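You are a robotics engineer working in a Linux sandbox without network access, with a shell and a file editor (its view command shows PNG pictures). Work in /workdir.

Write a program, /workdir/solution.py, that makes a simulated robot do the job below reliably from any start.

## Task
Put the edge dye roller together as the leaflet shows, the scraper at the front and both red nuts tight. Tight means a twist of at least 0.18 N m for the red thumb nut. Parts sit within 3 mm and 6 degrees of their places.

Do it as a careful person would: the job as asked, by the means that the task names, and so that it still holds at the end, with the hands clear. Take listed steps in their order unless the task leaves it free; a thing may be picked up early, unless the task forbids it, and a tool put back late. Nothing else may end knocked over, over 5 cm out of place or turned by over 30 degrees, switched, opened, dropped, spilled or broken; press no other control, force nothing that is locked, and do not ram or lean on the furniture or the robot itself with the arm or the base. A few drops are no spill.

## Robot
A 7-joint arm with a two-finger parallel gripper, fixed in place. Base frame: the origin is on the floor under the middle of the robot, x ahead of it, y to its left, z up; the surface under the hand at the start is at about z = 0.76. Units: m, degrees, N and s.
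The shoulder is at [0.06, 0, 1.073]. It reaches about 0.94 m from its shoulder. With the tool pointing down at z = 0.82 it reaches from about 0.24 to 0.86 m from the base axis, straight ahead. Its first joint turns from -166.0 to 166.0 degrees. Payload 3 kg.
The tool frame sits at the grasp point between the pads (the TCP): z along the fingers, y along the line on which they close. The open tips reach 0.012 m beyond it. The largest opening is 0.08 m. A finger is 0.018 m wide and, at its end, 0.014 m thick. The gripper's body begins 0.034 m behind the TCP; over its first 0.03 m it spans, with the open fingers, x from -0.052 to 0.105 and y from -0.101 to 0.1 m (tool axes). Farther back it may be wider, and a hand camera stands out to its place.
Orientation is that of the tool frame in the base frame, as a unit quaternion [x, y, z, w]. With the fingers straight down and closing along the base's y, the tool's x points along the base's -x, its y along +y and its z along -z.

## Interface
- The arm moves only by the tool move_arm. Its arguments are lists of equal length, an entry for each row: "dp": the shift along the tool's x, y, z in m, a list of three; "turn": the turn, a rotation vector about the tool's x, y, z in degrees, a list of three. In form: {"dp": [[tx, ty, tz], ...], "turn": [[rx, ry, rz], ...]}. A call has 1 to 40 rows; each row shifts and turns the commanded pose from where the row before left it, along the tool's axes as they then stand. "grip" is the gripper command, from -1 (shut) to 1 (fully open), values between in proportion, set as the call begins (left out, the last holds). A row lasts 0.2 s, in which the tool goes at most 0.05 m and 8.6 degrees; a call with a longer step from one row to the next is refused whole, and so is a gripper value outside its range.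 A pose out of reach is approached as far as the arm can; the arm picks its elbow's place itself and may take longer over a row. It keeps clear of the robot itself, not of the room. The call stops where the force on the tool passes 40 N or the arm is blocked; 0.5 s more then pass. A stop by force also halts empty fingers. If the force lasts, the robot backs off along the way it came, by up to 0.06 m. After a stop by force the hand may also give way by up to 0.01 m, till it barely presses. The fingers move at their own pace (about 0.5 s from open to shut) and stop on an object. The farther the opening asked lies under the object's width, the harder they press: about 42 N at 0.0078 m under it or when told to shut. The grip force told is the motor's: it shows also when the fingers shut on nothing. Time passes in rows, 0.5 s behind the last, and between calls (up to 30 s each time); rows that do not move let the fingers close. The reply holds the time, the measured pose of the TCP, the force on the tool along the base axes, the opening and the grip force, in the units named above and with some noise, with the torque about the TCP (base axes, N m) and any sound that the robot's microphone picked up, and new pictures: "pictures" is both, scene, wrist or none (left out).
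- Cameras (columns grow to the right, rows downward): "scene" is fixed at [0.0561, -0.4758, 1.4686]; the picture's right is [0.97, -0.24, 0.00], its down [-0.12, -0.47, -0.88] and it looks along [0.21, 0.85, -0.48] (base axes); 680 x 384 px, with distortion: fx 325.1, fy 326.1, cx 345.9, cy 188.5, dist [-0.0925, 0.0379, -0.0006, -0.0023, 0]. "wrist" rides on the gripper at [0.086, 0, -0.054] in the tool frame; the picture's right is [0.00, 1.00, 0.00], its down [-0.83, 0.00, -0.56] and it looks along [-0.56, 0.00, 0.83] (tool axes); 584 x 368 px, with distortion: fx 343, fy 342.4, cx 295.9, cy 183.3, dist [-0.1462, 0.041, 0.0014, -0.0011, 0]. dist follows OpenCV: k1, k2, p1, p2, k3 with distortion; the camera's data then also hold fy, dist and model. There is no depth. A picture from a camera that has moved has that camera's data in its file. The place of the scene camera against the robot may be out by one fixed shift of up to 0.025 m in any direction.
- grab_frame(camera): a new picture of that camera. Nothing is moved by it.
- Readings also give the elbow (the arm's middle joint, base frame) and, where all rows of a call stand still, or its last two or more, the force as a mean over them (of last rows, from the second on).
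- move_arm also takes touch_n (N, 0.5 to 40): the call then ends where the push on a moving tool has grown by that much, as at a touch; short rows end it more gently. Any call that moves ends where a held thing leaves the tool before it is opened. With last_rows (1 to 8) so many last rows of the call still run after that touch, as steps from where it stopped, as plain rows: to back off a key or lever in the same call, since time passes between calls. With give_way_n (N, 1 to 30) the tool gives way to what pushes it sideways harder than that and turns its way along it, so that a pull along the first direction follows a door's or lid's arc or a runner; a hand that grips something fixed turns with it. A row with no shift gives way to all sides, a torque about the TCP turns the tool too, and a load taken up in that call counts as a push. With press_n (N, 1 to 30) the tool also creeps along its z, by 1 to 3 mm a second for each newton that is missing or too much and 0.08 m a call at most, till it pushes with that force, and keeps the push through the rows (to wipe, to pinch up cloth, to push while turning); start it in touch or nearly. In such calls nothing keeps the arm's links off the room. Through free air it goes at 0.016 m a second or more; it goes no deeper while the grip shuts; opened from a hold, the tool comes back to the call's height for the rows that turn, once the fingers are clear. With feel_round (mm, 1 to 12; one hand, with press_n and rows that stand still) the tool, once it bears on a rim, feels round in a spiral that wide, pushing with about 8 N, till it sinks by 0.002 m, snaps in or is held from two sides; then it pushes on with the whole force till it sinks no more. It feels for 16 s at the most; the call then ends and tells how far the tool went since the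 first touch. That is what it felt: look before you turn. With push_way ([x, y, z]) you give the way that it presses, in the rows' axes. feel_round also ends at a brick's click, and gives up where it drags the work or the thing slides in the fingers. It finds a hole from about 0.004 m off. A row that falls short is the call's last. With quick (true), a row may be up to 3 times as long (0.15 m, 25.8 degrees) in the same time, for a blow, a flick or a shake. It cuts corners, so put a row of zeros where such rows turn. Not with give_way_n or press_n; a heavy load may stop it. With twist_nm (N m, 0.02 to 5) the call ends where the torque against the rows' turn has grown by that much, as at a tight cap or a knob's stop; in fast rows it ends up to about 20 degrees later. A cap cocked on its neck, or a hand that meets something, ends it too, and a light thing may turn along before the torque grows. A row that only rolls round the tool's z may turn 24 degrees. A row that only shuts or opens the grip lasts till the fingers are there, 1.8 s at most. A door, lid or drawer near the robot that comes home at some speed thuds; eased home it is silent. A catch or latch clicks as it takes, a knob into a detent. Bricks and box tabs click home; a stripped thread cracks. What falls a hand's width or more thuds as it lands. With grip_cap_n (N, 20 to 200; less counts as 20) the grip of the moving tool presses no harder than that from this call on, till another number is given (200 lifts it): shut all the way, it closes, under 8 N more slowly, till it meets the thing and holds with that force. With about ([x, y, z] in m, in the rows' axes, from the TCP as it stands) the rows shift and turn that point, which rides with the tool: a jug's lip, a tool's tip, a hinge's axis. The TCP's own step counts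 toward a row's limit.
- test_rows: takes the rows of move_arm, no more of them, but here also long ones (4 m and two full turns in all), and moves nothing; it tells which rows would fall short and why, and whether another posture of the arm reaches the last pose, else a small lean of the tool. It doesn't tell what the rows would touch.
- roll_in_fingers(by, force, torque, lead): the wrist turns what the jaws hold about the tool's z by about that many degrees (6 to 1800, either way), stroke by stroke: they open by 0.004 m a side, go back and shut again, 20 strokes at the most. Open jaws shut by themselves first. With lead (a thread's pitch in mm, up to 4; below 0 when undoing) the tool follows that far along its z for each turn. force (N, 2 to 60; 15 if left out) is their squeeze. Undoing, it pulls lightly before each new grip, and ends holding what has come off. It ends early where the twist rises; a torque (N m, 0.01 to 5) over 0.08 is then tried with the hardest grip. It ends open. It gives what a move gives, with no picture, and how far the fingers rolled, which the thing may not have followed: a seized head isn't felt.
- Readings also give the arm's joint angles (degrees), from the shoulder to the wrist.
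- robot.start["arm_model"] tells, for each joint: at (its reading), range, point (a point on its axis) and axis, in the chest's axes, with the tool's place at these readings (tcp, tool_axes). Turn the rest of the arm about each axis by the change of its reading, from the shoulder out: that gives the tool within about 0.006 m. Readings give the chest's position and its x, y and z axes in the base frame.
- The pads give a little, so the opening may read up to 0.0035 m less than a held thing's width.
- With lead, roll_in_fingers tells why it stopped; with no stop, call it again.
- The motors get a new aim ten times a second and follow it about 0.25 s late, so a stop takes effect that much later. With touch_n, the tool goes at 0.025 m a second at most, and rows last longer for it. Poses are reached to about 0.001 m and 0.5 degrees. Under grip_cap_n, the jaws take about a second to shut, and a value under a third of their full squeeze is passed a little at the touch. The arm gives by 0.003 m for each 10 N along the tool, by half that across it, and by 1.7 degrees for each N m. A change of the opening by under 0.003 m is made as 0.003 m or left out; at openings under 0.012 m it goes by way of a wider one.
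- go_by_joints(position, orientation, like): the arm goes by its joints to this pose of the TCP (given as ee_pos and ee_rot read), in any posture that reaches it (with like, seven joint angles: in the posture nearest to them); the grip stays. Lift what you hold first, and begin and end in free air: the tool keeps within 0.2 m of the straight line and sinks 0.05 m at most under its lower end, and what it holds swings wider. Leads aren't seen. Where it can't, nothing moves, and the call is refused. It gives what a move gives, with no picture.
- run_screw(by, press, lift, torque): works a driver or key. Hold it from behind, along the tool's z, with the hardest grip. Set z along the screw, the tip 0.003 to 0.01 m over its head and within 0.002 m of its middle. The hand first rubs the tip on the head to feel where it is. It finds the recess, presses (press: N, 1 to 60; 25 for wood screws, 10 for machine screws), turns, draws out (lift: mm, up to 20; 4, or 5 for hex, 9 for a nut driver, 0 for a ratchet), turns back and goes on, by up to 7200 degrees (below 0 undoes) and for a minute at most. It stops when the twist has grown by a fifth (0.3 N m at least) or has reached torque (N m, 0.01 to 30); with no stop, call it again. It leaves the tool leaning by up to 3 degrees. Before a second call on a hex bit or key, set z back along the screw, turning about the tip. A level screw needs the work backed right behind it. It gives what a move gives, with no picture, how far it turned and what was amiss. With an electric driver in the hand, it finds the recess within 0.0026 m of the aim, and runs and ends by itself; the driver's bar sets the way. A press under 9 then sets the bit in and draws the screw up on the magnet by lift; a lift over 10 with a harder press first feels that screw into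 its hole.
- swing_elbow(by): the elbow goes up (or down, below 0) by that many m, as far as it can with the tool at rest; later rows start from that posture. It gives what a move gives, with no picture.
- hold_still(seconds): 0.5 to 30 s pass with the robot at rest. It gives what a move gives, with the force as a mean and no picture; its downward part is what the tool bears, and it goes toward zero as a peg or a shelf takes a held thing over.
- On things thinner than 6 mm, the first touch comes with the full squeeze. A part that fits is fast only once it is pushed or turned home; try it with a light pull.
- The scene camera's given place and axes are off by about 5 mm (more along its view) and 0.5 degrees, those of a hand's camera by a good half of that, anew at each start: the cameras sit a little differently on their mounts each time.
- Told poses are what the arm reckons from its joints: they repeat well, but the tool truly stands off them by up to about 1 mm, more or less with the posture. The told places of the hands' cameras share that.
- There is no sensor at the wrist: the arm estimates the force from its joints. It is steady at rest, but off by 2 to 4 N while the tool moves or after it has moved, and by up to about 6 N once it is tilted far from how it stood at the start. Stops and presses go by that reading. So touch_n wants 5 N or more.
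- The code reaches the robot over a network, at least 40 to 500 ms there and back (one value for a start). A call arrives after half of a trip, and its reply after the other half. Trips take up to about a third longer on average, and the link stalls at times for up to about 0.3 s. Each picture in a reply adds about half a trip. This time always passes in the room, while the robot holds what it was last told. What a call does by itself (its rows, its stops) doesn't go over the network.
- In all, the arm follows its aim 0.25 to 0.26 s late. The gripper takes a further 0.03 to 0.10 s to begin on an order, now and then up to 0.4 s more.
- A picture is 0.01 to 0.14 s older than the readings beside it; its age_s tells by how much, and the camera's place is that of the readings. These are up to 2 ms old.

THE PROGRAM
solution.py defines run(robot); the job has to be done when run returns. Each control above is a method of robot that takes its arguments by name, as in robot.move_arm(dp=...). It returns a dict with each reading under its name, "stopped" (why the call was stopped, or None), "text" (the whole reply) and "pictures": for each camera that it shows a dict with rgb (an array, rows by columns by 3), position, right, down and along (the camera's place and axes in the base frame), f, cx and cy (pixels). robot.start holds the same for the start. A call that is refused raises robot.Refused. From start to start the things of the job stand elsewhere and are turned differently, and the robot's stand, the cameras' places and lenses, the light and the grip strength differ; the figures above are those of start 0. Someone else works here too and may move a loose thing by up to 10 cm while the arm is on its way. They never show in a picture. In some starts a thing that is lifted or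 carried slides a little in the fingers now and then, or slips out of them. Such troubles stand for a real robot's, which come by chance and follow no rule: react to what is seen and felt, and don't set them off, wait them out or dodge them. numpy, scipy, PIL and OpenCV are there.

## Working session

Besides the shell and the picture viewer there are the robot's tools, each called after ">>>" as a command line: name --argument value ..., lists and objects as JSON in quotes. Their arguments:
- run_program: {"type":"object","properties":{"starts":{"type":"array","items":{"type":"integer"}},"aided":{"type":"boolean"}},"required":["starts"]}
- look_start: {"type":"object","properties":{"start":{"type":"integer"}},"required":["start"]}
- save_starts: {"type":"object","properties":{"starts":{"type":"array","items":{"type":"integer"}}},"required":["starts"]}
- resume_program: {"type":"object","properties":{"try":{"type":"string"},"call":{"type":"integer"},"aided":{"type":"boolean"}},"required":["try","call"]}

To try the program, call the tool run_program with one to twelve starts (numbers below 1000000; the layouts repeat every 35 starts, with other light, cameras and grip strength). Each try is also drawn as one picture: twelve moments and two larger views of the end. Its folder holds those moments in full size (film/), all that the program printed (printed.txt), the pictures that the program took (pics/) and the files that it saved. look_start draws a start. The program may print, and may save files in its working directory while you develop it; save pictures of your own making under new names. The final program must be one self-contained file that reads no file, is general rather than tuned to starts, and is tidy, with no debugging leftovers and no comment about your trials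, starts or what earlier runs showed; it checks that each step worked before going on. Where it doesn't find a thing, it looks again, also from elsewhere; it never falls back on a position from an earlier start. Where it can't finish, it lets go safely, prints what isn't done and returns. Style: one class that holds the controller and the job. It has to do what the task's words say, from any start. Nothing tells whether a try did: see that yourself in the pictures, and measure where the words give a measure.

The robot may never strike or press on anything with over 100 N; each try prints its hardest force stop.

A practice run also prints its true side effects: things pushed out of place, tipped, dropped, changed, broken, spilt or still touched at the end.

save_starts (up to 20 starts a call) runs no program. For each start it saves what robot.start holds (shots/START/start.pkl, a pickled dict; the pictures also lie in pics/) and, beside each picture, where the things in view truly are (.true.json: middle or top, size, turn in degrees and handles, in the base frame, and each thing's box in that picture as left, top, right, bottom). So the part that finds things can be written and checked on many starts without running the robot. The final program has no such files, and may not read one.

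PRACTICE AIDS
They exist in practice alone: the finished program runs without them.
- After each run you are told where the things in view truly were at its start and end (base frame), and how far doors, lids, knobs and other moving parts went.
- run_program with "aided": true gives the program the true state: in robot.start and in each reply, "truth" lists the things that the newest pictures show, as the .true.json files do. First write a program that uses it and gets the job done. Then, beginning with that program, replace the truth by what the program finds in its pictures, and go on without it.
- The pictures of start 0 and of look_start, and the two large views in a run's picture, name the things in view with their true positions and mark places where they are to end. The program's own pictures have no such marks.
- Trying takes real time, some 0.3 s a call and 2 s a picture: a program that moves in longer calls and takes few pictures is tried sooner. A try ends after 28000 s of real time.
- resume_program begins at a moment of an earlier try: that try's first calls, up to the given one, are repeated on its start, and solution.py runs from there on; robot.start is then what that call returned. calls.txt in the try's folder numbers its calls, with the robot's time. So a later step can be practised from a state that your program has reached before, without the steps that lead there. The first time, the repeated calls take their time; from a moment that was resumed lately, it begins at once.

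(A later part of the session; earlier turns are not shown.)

```bash
cd /workdir && cat build.sh && wc -l src/*.py tools/*.py exp/*.py
```

```text
cat /workdir/src/*.py $1 > /workdir/solution.py
  188 src/a_geometry.py
  135 src/b_parts.py
  138 src/c_vision.py
  142 src/d_search.py
  230 src/e_robot.py
   73 src/f_find.py
  115 src/g_hands.py
   24 src/z_run.py
   57 src/zz_dev.py
   25 tools/bundle.py
   31 tools/col.py
   31 tools/det.py
   34 tools/dev.py
   76 tools/dims.py
   17 tools/lay.py
   11 tools/mont.py
   24 tools/ortho.py
   17 tools/sheet.py
   11 tools/t1.py
    8 tools/t2.py
    8 tools/t3.py
   11 tools/t4.py
   11 tools/t5.py
   13 tools/tr.py
   20 exp/n1.py
   35 exp/n2.py
   27 exp/n3.py
   28 exp/n4.py
 1540 total
```

```bash
cd /workdir && cat src/a_geometry.py src/b_parts.py
```

```text
from itertools import product
from types import SimpleNamespace as Record

import cv2
import numpy as np
from scipy.spatial.transform import Rotation

X, Y, Z = np.eye(3)


# ---------------------------------------------------------------- poses

def shift(x=0.0, y=0.0, z=0.0):
    pose = np.eye(4)
    pose[:3, 3] = x, y, z
    return pose


def spin(axis, degrees):
    pose = np.eye(4)
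    pose[:3, :3] = Rotation.from_rotvec(np.radians(degrees) * np.asarray(axis, float)).as_matrix()
    return pose


def spin_about(point, axis, degrees):
    return shift(*point) @ spin(axis, degrees) @ shift(*-np.asarray(point, float))


def inverse(pose):
    back = np.eye(4)
    back[:3, :3] = pose[:3, :3].T
    back[:3, 3] = -pose[:3, :3].T @ pose[:3, 3]
    return back


def place(pose, points):
    return np.asarray(points, float) @ pose[:3, :3].T + pose[:3, 3]


def unit(vector):
    return vector / np.maximum(np.linalg.norm(vector, axis=-1, keepdims=True), 1e-9)


def turn_of(matrix):
    """The rotation vector, in degrees."""
    return np.degrees(Rotation.from_matrix(matrix[:3, :3]).as_rotvec())


def offset(first, second):
    """Shift and turn that lead from one pose to another, along the outer axes."""
    return np.r_[second[:3, 3] - first[:3, 3], turn_of(second[:3, :3] @ first[:3, :3].T)]


def nudged(pose, step):
    """The pose after a shift and a turn about its origin, along the outer axes."""
    new = spin(step[3:], 1.0) @ pose
    new[:3, 3] = pose[:3, 3] + step[:3]
    return new


def raised(pose, height):
    return shift(0, 0, height) @ pose


def angle_between(a, b):
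    return np.degrees(np.arccos(np.clip(unit(a) @ unit(b), -1, 1)))


def wrap(degrees):
    return (degrees + 180.0) % 360.0 - 180.0


# ---------------------------------------------------------------- shapes

def box(x0, x1, y0, y1, z0, z1):
    """A solid as one row: middle, half sizes, and which axes are round."""
    low, high = np.array([x0, y0, z0], float), np.array([x1, y1, z1], float)
    return np.r_[(low + high) / 2, abs(high - low) / 2, 0, 0, 0]


def post(x, y, radius, z0, z1):
    return np.array([x, y, (z0 + z1) / 2, radius, radius, abs(z1 - z0) / 2, 1, 1, 0])


def axle(radius, x0, x1):
    return np.array([(x0 + x1) / 2, 0, 0, abs(x1 - x0) / 2, radius, radius, 0, 1, 1])


def distance(solids, points):
    """Signed distance from each point to the nearest solid."""
    if not len(solids):
        return np.full(len(points), 1e6)
    half, bent = solids[:, 3:6], solids[:, 6:]
    away = abs(points[:, None] - solids[:, :3])
    radial = np.sqrt((away * away * bent).sum(2, keepdims=True))
    gap = np.where(bent > 0, radial, away) - half
    outside = np.sqrt((np.maximum(gap, 0) ** 2 * (1 - bent / 2)).sum(2))
    return (outside + np.minimum(gap.max(2), 0)).min(1)


def blocked(solids, points, eye, grow):
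    """Whether a solid, grown by so much, lies between each point and the eye."""
    half, bent = solids[:, 3:6] + grow, solids[:, 6:]
    start = points[:, None] - solids[:, :3]
    ray = (eye - points)[:, None]
    ray = np.where(abs(ray) < 1e-6, 1e-6, ray)
    one, two = (-half - start) / ray, (half - start) / ray
    enter, leave = np.minimum(one, two).max(2), np.maximum(one, two).min(2)
    a = np.maximum((ray * ray * bent).sum(2), 1e-9)
    b = (ray * start * bent).sum(2)
    c = (start * start * bent).sum(2) - (half * bent).max(1) ** 2
    square = b * b - a * c
    root = np.sqrt(np.maximum(square, 0))
    is_round = bent.any(1)
    enter = np.where(is_round, np.maximum(enter, (-b - root) / a), enter)
    leave = np.where(is_round, np.minimum(leave, (-b + root) / a), leave)
    return ((np.maximum(enter, 0) < np.minimum(leave, 1)) & (~is_round | (square > 0))).any(1)


def spread(half, step):
    count = max(1, int(round(2 * half / step)))
    return (np.arange(count) + 0.5) / count * 2 - 1


def rims(solid, step):
    """Points along the edges of one solid: place, direction and the two faces' normals."""
    middle, half, bent = solid[:3], solid[3:6], solid[6:]
    rows = []
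    for k in range(3):
        along, u, v = np.roll(np.eye(3), -k, axis=0)
        if not bent.any():
            for i, j, s in product((-1, 1), (-1, 1), spread(half[k], step)):
                rows.append([middle + half * (s * along + i * u + j * v), along, i * u, j * v])
        elif not bent[k]:
            for i, s in product((-1, 1), np.pi * spread(max(np.pi * (half @ u), 6 * step), step)):
                out = np.cos(s) * u + np.sin(s) * v
                rows.append([middle + half * (i * along + out), np.cross(along, out), i * along, out])
    return rows


def skin(solid, step):
    """Points all over the surface of one solid."""
    middle, half, bent = solid[:3], solid[3:6], solid[6:]
    grid = np.array(list(product(*[np.linspace(-1, 1, int(np.ceil(2 * h / step)) + 1) for h in half])))
    grid = grid[abs(grid).max(1) > 0.999]
    if bent.any():
        scale = abs(grid * bent).max(1) / np.maximum(np.linalg.norm(grid * bent, axis=1), 1e-9)
        grid = np.where(bent > 0, grid * scale[:, None], grid)
    return middle + half * grid


def shape(solids, holes=(), blunt=(), step=2.0):
    """A body made of solids, with its sharp edges (none inside the blunt zones), its skin and points under that."""
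    solids, holes, blunt = (np.reshape(s, (-1, 9)) for s in (solids, holes, blunt))
    rows = np.array([row for solid in [*solids, *holes] for row in rims(solid, step)])
    filled = 0
    for i, j in product((-0.2, 0.2), repeat=2):
        probe = rows[:, 0] + i * rows[:, 2] + j * rows[:, 3]
        filled = filled + ((distance(solids, probe) < 0) & (distance(holes, probe) > 0))
    rows = rows[(filled % 2 == 1) & (distance(blunt, rows[:, 0]) > 0)]
    rows = rows[np.sort(np.unique(np.round(rows[:, 0], 1), axis=0, return_index=True)[1])]
    points = np.vstack([skin(solid, 2 * step) for solid in solids])
    points = points[distance(solids, points) > -0.1]
    core = np.vstack([skin(np.r_[s[:3], np.maximum(s[3:6] - 2.5, 0.1), s[6:]], 2 * step) for s in solids])
    middle = (points.min(0) + points.max(0)) / 2
    return Record(solids=solids, blunt=blunt, edges=rows[:, 0], ways=rows[:, 1], faces=rows[:, 2:], step=step,
                  skin=points, core=core[distance(holes, core) > 1.5], middle=middle,
                  radius=np.linalg.norm(points - middle, axis=1).max())


def outline(form, eye):
    """The edges of a shape together with the flanks of its round solids, as seen from the eye."""
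    points, ways = [form.edges], [form.ways]
    for solid in form.solids[form.solids[:, 6:].any(1)]:
        middle, half, bent = solid[:3], solid[3:6], solid[6:]
        along, radius, toward = 1 - bent, (half * bent).max(), (eye - middle) * bent
        if np.linalg.norm(toward) > 1.5 * radius:
            cos = radius / np.linalg.norm(toward)
            run = spread(half @ along, form.step)[:, None] * half * along
            for side in (-1, 1):
                out = cos * unit(toward) + side * np.sqrt(1 - cos * cos) * np.cross(along, unit(toward))
                flank = middle + radius * out + run
                flank = flank[distance(form.blunt, flank) > 0]
                points.append(flank)
                ways.append(np.tile(along, (len(flank), 1)))
    return np.vstack(points), np.vstack(ways)


# ---------------------------------------------------------------- the kit (mm)

SIDES = (-1, 1)
BASE = shape([box(-74.2, 74.2, -54.3, 54.3, 0, 19.3), box(-72, 72, -52, 52, 19, 19.8),
              *[box(-32.5, 32.5, 39 * s, 42.4 * s, 19.8, 24.6) for s in SIDES],
              *[box(29.2 * s, 32.5 * s, -39, 39, 19.8, 24.6) for s in SIDES],
              *[post(42 * s, 20, 2.85, 19.8, 81.5) for s in SIDES], *[post(42 * s, 20, 2, 80, 82.3) for s in SIDES],
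              *[post(42 * s, -20, 2.4, 19.8, 39.5) for s in SIDES], *[post(42 * s, -20, 2, 39, 40.1) for s in SIDES]],
             blunt=[box(-80, 80, -60, 60, -1, 4), box(-50, 50, 10, 30, 80, 82), box(-50, 50, -30, -10, 38, 39.8),
                    *[box(70 * s, 73 * s, -53, 53, 18, 21) for s in SIDES],
                    *[box(-73, 73, 50 * s, 53 * s, 18, 21) for s in SIDES]], step=2.5)
TANK = shape([box(-28, 28, -38, 38, 1.5, 3.5), box(-26.5, 26.5, -36.5, 36.5, 0, 2),
              *[box(25 * s, 28 * s, -38, 38, 3, 30) for s in SIDES],
              *[box(-25, 25, 35 * s, 38 * s, 3, 30) for s in SIDES],
              *[box(20.2 * s, 25 * s, y - 0.8, y + 0.8, 3, 30) for s in SIDES for y in (-28.5, -21.7)]],
             blunt=[box(-24.5, 24.5, -33, -18, 0, 27), box(-27, 27, -37, 37, -1, 2)])
SCRAPER = shape([box(-24, 24, -1.5, 1.5, 0, 38)])
BLOCK = shape([box(-6.9, 6.9, -29.9, 29.9, 0, 33), *[box(-6.9, 6.9, 3.5 * s, 29.9 * s, 32, 43.8) for s in SIDES]],
              holes=[post(0, 20 * s, 3.45, 0, 43.8) for s in SIDES], blunt=[box(-8, 8, -6, 6, 40, 45)])
ROLLER = shape([axle(21.85, -8, 8), axle(4.95, -32.2, 32.2), axle(2.85, -50, 50)])
PLATE = shape([*[box(10.3 * s, 54.9 * s, -30, 30, 0, 3.9) for s in SIDES],
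               *[box(-11, 11, 22.4 * s, 30 * s, 0, 3.9) for s in SIDES], box(12.4, 23.4, -29.8, 29.8, 3, 15.7)],
              holes=[post(42 * s, 20, 3.6, 0, 3.9) for s in SIDES])
NUT = shape([post(0, 0, 13.8, 14.1, 24.9), post(0, 0, 6.8, 0, 15)], holes=[post(0, 0, 3.1, 0, 24.9)], step=1.5)


# In the base's frame: x along the board, y away from the lettered front, z up from the board's top.
BOARD = box(-310, 310, -135, 75, -9, 0)
BENCH_TOP = -9.0
SPOTS = np.array(list(product(np.arange(-372.0, 340, 3), np.arange(-171.0, 110, 3))))
BENCH_HEIGHT = 760.0
APPROACH = 40.0
RELEASE = 8.0
CHEST = np.array([0, 0, 1.073])
HOLDERS = shape([*[box(-288, -232, -90 + 2 * s, -90 + 7 * s, 0, 12) for s in SIDES],
                 *[box(170 + 36 * i, 170 + 44 * i, -85 + 3.5 * j, -85 + 12 * j, 0, 28) for i in SIDES for j in SIDES],
                 *[box(170 + 36 * i, 170 + 44 * i, -90, -80, 0, 22) for i in SIDES]])
ROOM = Record(middle=np.zeros(3), radius=2000.0, solids=np.array([
    BOARD, box(-900, 900, -175, 900, -60, BENCH_TOP),
    box(-900, -90, 95, 900, BENCH_TOP, 50), box(-90, 900, 130, 900, BENCH_TOP, 28),
    box(340, 900, -110, 200, BENCH_TOP, 265)]))

# Colours as ranges of log red/green, log blue/green and log brightness, each less that of the board's wood.
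USUAL_WOOD = np.array([0.05, -0.19, -0.45])
WOOD = [(-0.1, 0.14), (-0.16, 0.09), (-0.7, 0.6)]
GREEN = [(-0.8, -0.24), (-0.02, 0.25), (-1.1, 0.3)]


def resting(form, turn=np.eye(4), period=360):
    """A way to lie on a flat top, and the turn about the vertical after which it looks the same."""
    middle = place(turn, form.middle)
    return shift(-middle[0], -middle[1], -place(turn, form.skin)[:, 2].min()) @ turn, period


def grasps(axis, width, pivots, rank=0.0, back=3.0):
    """Tool poses in a part's frame that close along an axis, coming from all round it."""
    start = Y if abs(axis @ Z) > 0.5 else -Z
    found = []
    for pivot, side, lean in product(pivots, SIDES, range(0, 360, 8)):
        tool = np.eye(4)
        tool[:3, :3] = np.c_[np.cross(side * axis, start), side * axis, start]
        found.append(Record(tool=shift(*pivot) @ spin(axis, lean) @ tool @ shift(0, 0, -back), width=width, rank=rank))
    return found


def kind_of(name, form, colour, rests, holds, twins, seats, lead, coloured=None):
    return Record(name=name, form=form, colour=colour, rests=rests, grasps=holds, twins=twins, seats=seats, lead=lead,
                  coloured=form.core if coloured is None else coloured)


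SAME, HALF_TURN = [np.eye(4)], [np.eye(4), spin(Z, 180)]
BASE_KIND = kind_of("base", BASE, GREEN, [resting(BASE)], [], SAME, [], 0)
KINDS = [
    kind_of("dye tank", TANK, [(-0.22, -0.02), (0.05, 0.26), (-0.85, 0.7)],
            [resting(TANK)],
            grasps(X, 56, product([0], (0, -12, 12), (27, 23)))
            + grasps(Y, 3, [(0, 36.5 * s, 25) for s in SIDES], 8)
            + grasps(X, 3, [(26.5 * s, 0, 25) for s in SIDES], 8),
            SAME, [shift(0, 0, 20)], 5),
    kind_of("scraper", SCRAPER, [(0.25, 1.1), (-1.3, -0.22), (-2.0, 0.4)],
            [resting(SCRAPER, period=180)],
            grasps(Y, 3, [(0, 0, 40)]) + grasps(Y, 3, [(13 * s, 0, 40) for s in SIDES], 3)
            + grasps(X, 48, [(0, 0, 40)], 10),
            HALF_TURN, [shift(0, -25.1, 23)], 27),
    kind_of("bearing block", BLOCK, [(-0.45, 0.05), (-0.06, 0.42), (-3.5, -0.6)],
            [resting(BLOCK, period=180), resting(BLOCK, spin(Y, 90))],
            grasps(X, 14, product([0], (-18, -13, 13, 18), (41, 43))) + grasps(Y, 60, [(0, 0, 38)], 4),
            HALF_TURN, [shift(42 * s, 0, 20) for s in SIDES], 62),
    kind_of("roller", ROLLER, [(-0.02, 0.34), (-1.8, -0.25), (-1.4, 0.6)],
            [resting(ROLLER, period=180), resting(ROLLER, spin(Y, 23))],
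            grasps(X, 16, [(0, 0, 0)], back=19.5),
            [half @ spin(X, a) for half in HALF_TURN for a in range(0, 360, 8)], [shift(0, 0, 56)], 11,
            ROLLER.core[np.hypot(*ROLLER.core[:, 1:].T) > 12]),
    kind_of("fence plate", PLATE, [(-0.25, -0.02), (0.09, 0.33), (-0.3, 1.0)],
            [resting(PLATE)],
            grasps(X, 11, product([17.9], (0, -14, 14), (14.7, 16, 17.5))) + grasps(Y, 60, [(17.9, 0, 12)], 6),
            SAME, [shift(0, 0, 64)], 18),
    kind_of("thumb nut", NUT, [(0.33, 1.6), (-0.2, 0.45), (-2.2, 0.5)],
            [resting(NUT, period=1)],
            [g for a in range(0, 180, 15) for g in grasps(spin(Z, a)[:3, 0], 27.6, [(0, 0, 20.5)])],
            [spin(Z, a) for a in range(0, 360, 15)], [shift(42 * s, 20, 68) for s in SIDES], 14)]


def finger_solids(width):
    gap = width / 2
    return np.array([solid for s in SIDES for solid in (
        box(-9, 9, s * gap, s * (gap + 14), -6, 12), box(-10, 10, s * (gap + 3), s * (gap + 21), -18, -6),
        box(-11, 11, s * (gap + 3), s * (gap + 27), -34, -18))])


FINGER_SKIN = np.vstack([skin(solid, 4) for solid in finger_solids(0)[3:]])
PALM_SKIN = np.vstack([skin(box(-32, 32, -102, 102, -48, -34), 5), skin(box(-50, 32, -102, 102, -126, -48), 14),
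                       skin(box(66, 106, -16, 16, -76, -34), 8), skin(post(0, 0, 60, -260, -126), 30)])


def hand_skin(width):
    finger = FINGER_SKIN + (0, width / 2, 0)
    return np.vstack([finger, finger * (1, -1, 1), PALM_SKIN])


def fingers_at(tool, width):
    return Record(pose=tool, form=Record(solids=finger_solids(width), middle=np.zeros(3), radius=width / 2 + 46))


def clearance(points, bodies, enough=20.0):
    """The least distance from the points to the bodies, counted up to what is enough."""
    least = enough
    for body in bodies:
        local = place(inverse(body.pose), points)
        local = local[np.linalg.norm(local - body.form.middle, axis=1) < body.form.radius + enough]
        if len(local):
            least = min(least, distance(body.form.solids, local).min())
    return least
```

```bash
cd /workdir && cat src/c_vision.py src/d_search.py
```

```text
# ---------------------------------------------------------------- pictures

def make_view(picture, hand=()):
    """A picture freed of its lens distortion, with its camera's pose and the hand that shows in it."""
    rows, columns = picture["rgb"].shape[:2]
    focus, margin = picture["f"], np.array([40, 24])
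    centre = np.array([picture["cx"], picture["cy"]])
    lens = np.array([[focus, 0, centre[0]], [0, picture.get("fy", focus), centre[1]], [0, 0, 1]])
    plain = np.array([[focus, 0, centre[0] + margin[0]], [0, focus, centre[1] + margin[1]], [0, 0, 1]])
    size = (int(columns + 2 * margin[0]), int(rows + 2 * margin[1]))
    u, v = cv2.initUndistortRectifyMap(lens, np.array(picture.get("dist", np.zeros(5)), float), None,
                                       plain, size, cv2.CV_32FC1)
    rgb = cv2.remap(picture["rgb"].astype(np.float32), u, v, cv2.INTER_CUBIC, borderMode=cv2.BORDER_REPLICATE)
    rgb = np.clip(rgb, 0, 255)
    told = shift(*1000 * np.asarray(picture["position"]))
    told[:3, :3] = Rotation.from_matrix(np.c_[picture["right"], picture["down"], picture["along"]]).as_matrix()
    valid = (u > 3) & (u < columns - 4) & (v > 3) & (v < rows - 4)
    return Record(rgb=rgb, tone=cv2.GaussianBlur(16 * np.sqrt(rgb + 8), (0, 0), 0.6), focus=focus,
                  valid=valid.astype(np.float32), centre=centre + margin, told=told, pose=told, hand=hand)


def project(view, points):
    local = (points - view.pose[:3, 3]) @ view.pose[:3, :3]
    return view.centre + view.focus * local[..., :2] / np.maximum(local[..., 2:], 1.0)


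def sample(image, pixels):
    """The image at pixels of any array shape; zero outside it."""
    flat = np.clip(pixels.reshape(-1, 2), -9, 9999).astype(np.float32)
    padded = np.vstack([flat, np.zeros((1024 - len(flat) % 1024, 2), np.float32)]).reshape(-1, 1024, 2)
    values = cv2.remap(image, padded, None, cv2.INTER_LINEAR)
    return values.reshape(-1, *image.shape[2:])[:len(flat)].reshape(*pixels.shape[:-1], *image.shape[2:])


def in_sight(view, points, bodies):
    """Which of the points lie in the picture with no body and no finger before them."""
    seen = sample(view.valid, project(view, points)) > 0.99
    eye = view.pose[:3, 3]
    for body, grow in [(b, -0.25) for b in bodies] + [(b, 1.0) for b in view.hand]:
        back = inverse(body.pose)
        local, local_eye = place(back, points), place(back, eye)
        ray, to_middle = local_eye - local, body.form.middle - local
        share = np.clip((to_middle * ray).sum(1) / (ray * ray).sum(1), 0, 1)
        near = seen & (np.linalg.norm(to_middle - share[:, None] * ray, axis=1) < body.form.radius + 2)
        if near.any():
            seen[near] = ~blocked(body.form.solids, local[near], local_eye, grow)
    return seen


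def visible_edges(view, body, others):
    points, ways = outline(body.form, place(inverse(body.pose), view.pose[:3, 3]))
    world = place(body.pose, points)
    across = np.linalg.norm(np.cross(unit(world - view.pose[:3, 3]), ways @ body.pose[:3, :3].T), axis=1)
    seen = in_sight(view, world, [body, *others]) & (across > 0.25)
    return points[seen], ways[seen]


def match_edges(view, body, others, reach):
    """For each visible edge point, the steps in the picture within so many pixels across that edge."""
    points, ways = visible_edges(view, body, others)
    pixels = project(view, place(body.pose, points))
    along = unit(project(view, place(body.pose, points + 0.5 * ways)) - pixels)
    normals = along[:, ::-1] * (-1, 1)
    steps = np.arange(-reach - 1.5, reach + 1.6, 0.5)
    grid = pixels[:, None] + steps[:, None] * normals[:, None]
    lanes = [sample(view.tone, grid + side * along[:, None]) for side in (-1.2, 0, 1.2)]
    profile = sum(lanes) / 3
    slope = np.linalg.norm(profile[:, 2:] - profile[:, :-2], axis=2)
    askew = np.linalg.norm(lanes[2] - lanes[0], axis=2)[:, 2:-2] / 2.4
    before, peak, after = slope[:, :-2], slope[:, 1:-1], slope[:, 2:]
    where = steps[2:-2] + 0.25 * (before - after) / np.minimum(before - 2 * peak + after, -1e-6)
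    strength = np.clip(peak - 1.5 * askew - 2.0, 0, None) * ((peak >= before) & (peak > after))
    best = np.argsort(-strength, axis=1)[:, :5]
    strength = np.take_along_axis(strength, best, 1)
    return Record(view=view, body=body, points=points, normals=normals, weights=strength / (strength + 8),
                  lines=(pixels * normals).sum(1)[:, None] + np.take_along_axis(where, best, 1))


def edge_errors(match, blur):
    """How far each edge point is from its likely step, the trust in that, and the pull of a shift on it."""
    view = match.view
    world = place(match.body.pose, match.points)
    pixels = project(view, world)
    gaps = match.lines - (pixels * match.normals).sum(1)[:, None]
    odds = match.weights * np.exp(-0.5 * np.minimum((gaps / blur) ** 2, 60))
    total = odds.sum(1) + 1e-12
    depth = (world - view.pose[:3, 3]) @ view.pose[:3, 2]
    pull = np.c_[view.focus * match.normals, -((pixels - view.centre) * match.normals).sum(1)]
    return (odds * gaps).sum(1) / total, total / (total + 0.2), pull / depth[:, None] @ view.pose[:3, :3].T, world


def prior(pose, sigmas, axes=np.eye(3)):
    """A belief that a body is near a pose: three shifts and three turns along the given axes."""
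    both = np.kron(np.eye(2), axes[:3, :3])
    return pose, both @ np.diag(1 / np.square(sigmas)) @ both.T


def fit(beliefs, views, others=(), reaches=(6, 3, 2), mount=None):
    """Move the bodies, and the camera on its mount if one is given, till their edges lie on the pictures'."""
    bodies = [body for body, _ in beliefs]
    size = 6 * len(bodies) + 6
    for reach in reaches:
        matches = [(k, match_edges(view, body, [b for b in [*bodies, *others] if b is not body], reach))
                   for view in views for k, body in enumerate(bodies)]
        for blur in np.geomspace(0.6 * reach, max(0.22 * reach, 0.5), 5):
            normal, right = np.zeros((size, size)), np.zeros(size)
            for k, match in matches:
                error, trust, pull, world = edge_errors(match, blur)
                rows = np.zeros((len(error), size))
                lever = np.radians(np.cross(world - match.body.pose[:3, 3], pull))
                rows[:, 6 * k:6 * k + 6] = np.c_[pull, lever]
                if mount is not None:
                    camera, axes = match.view.pose, match.view.told[:3, :3]
                    rows[:, -6:] = -np.c_[pull @ axes, np.radians(np.cross(world - camera[:3, 3], pull)) @ axes]
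                weighted = rows.T * trust / (1.0 + blur * blur)
                normal += weighted @ rows
                right += weighted @ error
            blocks = [(belief, body.pose) for body, belief in beliefs]
            blocks.append((prior(np.eye(4), (3, 3, 3, 0.4, 0.4, 0.4)), np.eye(4) if mount is None else mount))
            for k, ((expected, firmness), pose) in enumerate(blocks):
                normal[6 * k:6 * k + 6, 6 * k:6 * k + 6] += firmness
                right[6 * k:6 * k + 6] += firmness @ offset(pose, expected)
            step = np.linalg.solve(normal, right).reshape(-1, 6)
            for body, change in zip(bodies, step):
                body.pose = nudged(body.pose, change)
            if mount is not None:
                mount = nudged(mount, step[-1])
                for view in views:
                    view.pose = view.told @ mount
    return mount


def edge_share(body, views, others=(), blur=0.8):
    """How well the pictures bear out the body's visible edges (0 to 1), and how many points were seen."""
    trust = np.concatenate([edge_errors(match_edges(view, body, others, 2), blur)[1] for view in views])
    return trust.sum() / (len(trust) + 5), len(trust)


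def hues(rgb):
    red, green, blue = np.moveaxis(rgb + 4, -1, 0)
    return np.log(np.stack([red / green, blue / green, (red + green + blue) / 765], -1))


def wood_colour(view, base):
    """The colour of the board in this picture, against which all others are judged."""
    spots = place(base, [(x, y, 0) for x in range(-300, 301, 6) for y in range(-128, 70, 6)])
    colours = hues(sample(view.rgb, project(view, spots[in_sight(view, spots, [])])))
    colours = colours[likeness(colours - USUAL_WOOD, WOOD) > 0.5]
    return np.median(colours, 0) if len(colours) > 40 else USUAL_WOOD


def likeness(colours, ranges):
    low, high = np.transpose(ranges)
    inside = np.minimum(colours - low, high - colours) / (0.05, 0.05, 0.2)
    return np.clip(0.5 + inside, 0, 1).prod(-1).astype(np.float32)


def colour_map(view, ranges):
    return likeness(hues(cv2.GaussianBlur(view.rgb, (0, 0), 0.8)) - view.wood, ranges) * view.valid


def grain_map(view):
    """The direction of the picture's edges as a doubled angle, spread over a few pixels."""
    du, dv = (cv2.Sobel(view.tone, cv2.CV_32F, *order, scale=0.25) for order in ((1, 0), (0, 1)))
    uu, vv, uv = (du * du).sum(2), (dv * dv).sum(2), (du * dv).sum(2)
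    grain = np.dstack([vv - uu, -2 * uv]) / (uu + vv + 300)[..., None]
    return cv2.GaussianBlur(grain * view.valid[..., None], (0, 0), 1.8)


def thinned(points, count):
    return points[np.random.default_rng(0).permutation(len(points))[:count]]


def lying_poses(form, rest, spots):
    """The poses of a part put down on the spots: on the board, on the bench, or leaning from one to the other."""
    poses = np.tile(rest, (len(spots), 1, 1))
    poses[:, :2, 3] += spots
    skin_points = place(rest, form.skin)
    foot = skin_points[skin_points[:, 2] < 2]
    beyond = abs(spots - BOARD[:2]) - BOARD[3:5]
    for k, side in product((0, 1), SIDES):
        out, over = side * np.eye(3)[k], beyond[:, k]
        here = (beyond.argmax(1) == k) & (side * (spots[:, k] - BOARD[k]) > 0) & (over > 0)
        leaning = here & (over < (-foot @ out).max()) & ((foot @ out).max() > 15)
        poses[here & ~leaning, 2, 3] += BENCH_TOP
        for gap in np.unique(over[leaning]):
            tilt = np.degrees(np.arcsin(-BENCH_TOP / (gap + (foot @ out).max())))
            rows = leaning & (over == gap)
            poses[rows] = spin_about(out * (side * BOARD[k] + BOARD[3 + k]), np.cross(Z, out), tilt) @ poses[rows]
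    return poses


def place_all(poses, points):
    return points @ poses[:, :3, :3].transpose(0, 2, 1) + poses[:, None, :3, 3]


def over_views(views, poses, point, score):
    """The geometric mean of a score over those views in which each pose is in sight, and their number."""
    total, count = np.ones(len(poses)), np.zeros(len(poses))
    for k, view in enumerate(views):
        seen = in_sight(view, place_all(poses, point[None])[:, 0], [])
        if seen.any():
            total[seen] *= np.maximum(score(k, view, poses[seen]), 0.01)
            count[seen] += 1
    return np.where(count > 0, total ** (1 / np.maximum(count, 1)), 0), count


def guesses(kind, rest, period, views, base, spots, count):
    """The likeliest poses of a kind of part that rests in one way on the given spots, by colour and outline."""
    form = kind.form
    colours = [colour_map(view, kind.colour) for view in views]
    grains = [grain_map(view) for view in views]
    eyes = [place(inverse(rest), 1e3 * Z + 400 * way) for way in (X, Y, -X, -Y)]
    edges, ways = outline(form, np.mean(eyes, 0) + 1)
    faces = np.vstack([form.faces, np.tile(rest[2, :3], (len(edges) - len(form.faces), 2, 1))])
    picked = thinned(np.flatnonzero(~np.all([blocked(form.solids, edges, eye, -0.25) for eye in eyes], 0)), 80)
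    edges, ways, faces, inside = edges[picked], ways[picked], faces[picked], thinned(kind.coloured, 24)
    ring = np.array([(np.cos(a), np.sin(a)) for a in np.arange(0, 6.28, np.pi / 6)])

    def tinted(k, view, poses):
        return sample(colours[k], project(view, place_all(poses, inside))).mean(1)

    def lined(k, view, poses):
        toward = np.einsum("nji,nj->ni", poses[:, :3, :3], view.pose[:3, 3] - poses[:, :3, 3]) - form.middle
        facing = (np.einsum("mfi,ni->nmf", faces, toward) > 0).any(2)
        pixels = project(view, place_all(poses, edges))
        u, v = unit(project(view, place_all(poses, edges + ways)) - pixels).transpose(2, 0, 1)
        match = (sample(grains[k], pixels) * np.dstack([u * u - v * v, 2 * u * v])).sum(2)
        around = np.take_along_axis(pixels, (pixels @ ring.T).argmax(1)[..., None], 1) + 5 * ring
        return (match * facing).sum(1) / (facing.sum(1) + 1) * (1 - sample(colours[k], around).mean(1))

    found = []
    for yaw in np.arange(0, period, 7.5):
        poses = base @ lying_poses(form, spin(Z, yaw) @ rest, spots)
        tint, seen = over_views(views, poses, form.middle, tinted)
        if yaw == 0:
            near = tint > 0.1
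            spots, poses, tint, seen = spots[near], poses[near], tint[near], seen[near]
        poses, tint, seen = poses[tint > 0.3], tint[tint > 0.3], seen[tint > 0.3]
        score = tint * over_views(views, poses, form.middle, lined)[0] * seen / (seen + 0.5)
        found += [(score[i], poses[i]) for i in np.argsort(-score)[:150]]
    best = []
    for score, pose in sorted(found, key=lambda entry: -entry[0]):
        if len(best) == count or score < 0.02:
            break
        rivals = [other for _, other in best if np.linalg.norm(place(pose, form.middle) - place(other, form.middle)) < 20]
        if len(rivals) < 2 and all(angle_between(pose[:3, 0], other[:3, 0]) > 40 for other in rivals):
            best.append((score, pose))
    return best


def quality(body, views, others):
    """How well the pictures bear out a part at its pose, by edges and by colour."""
    inside = place(body.pose, thinned(body.kind.coloured, 60))
    tints = [likeness(hues(sample(view.rgb, project(view, inside[in_sight(view, inside, others)]))) - view.wood,
                      body.kind.colour) for view in views]
    tints = np.concatenate(tints)
    return edge_share(body, views, others, 1.1)[0] * min(1.0, 1.5 * tints.sum() / (len(tints) + 3))


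def rough_base(view, bench):
    """Where a green slab lies in the middle of a long wooden board, facing the robot: (score, pose)."""
    green, wood = colour_map(view, GREEN), colour_map(view, WOOD)
    spots = np.array(list(product(np.arange(-1000, 1000, 8.0), np.arange(-1000, 1000, 8.0), [bench + 20])))
    spots = spots[(abs(np.hypot(*spots[:, :2].T) - 650) < 350) & (sample(green, project(view, spots)) > 0.5)]
    slab = np.array([(x, y, 8) for x in (-64, -32, 0, 32, 64) for y in (-44, -15, 15, 44)])
    rim = np.array([(x * s, y, -11) for s in SIDES for x in (92, 140, 190, 240, 285) for y in (-115, -70, -20, 30, 58)])
    rim = np.vstack([rim, [(x, y, -11) for x in (-50, 0, 50) for y in (-115, -85)]])
    best = (0.0, None)
    for yaw in range(0, 360, 5):
        turn = spin(Z, yaw)
        here = spots[spots @ turn[:3, 1] > 0]
        if len(here):
            score = sample(green, project(view, here[:, None] + place(turn, slab))).mean(1) ** 2
            score *= sample(wood, project(view, here[:, None] + place(turn, rim))).mean(1)
            if score.max() > best[0]:
                best = (score.max(), shift(*here[score.argmax()] - 11 * Z) @ turn)
    return best
```

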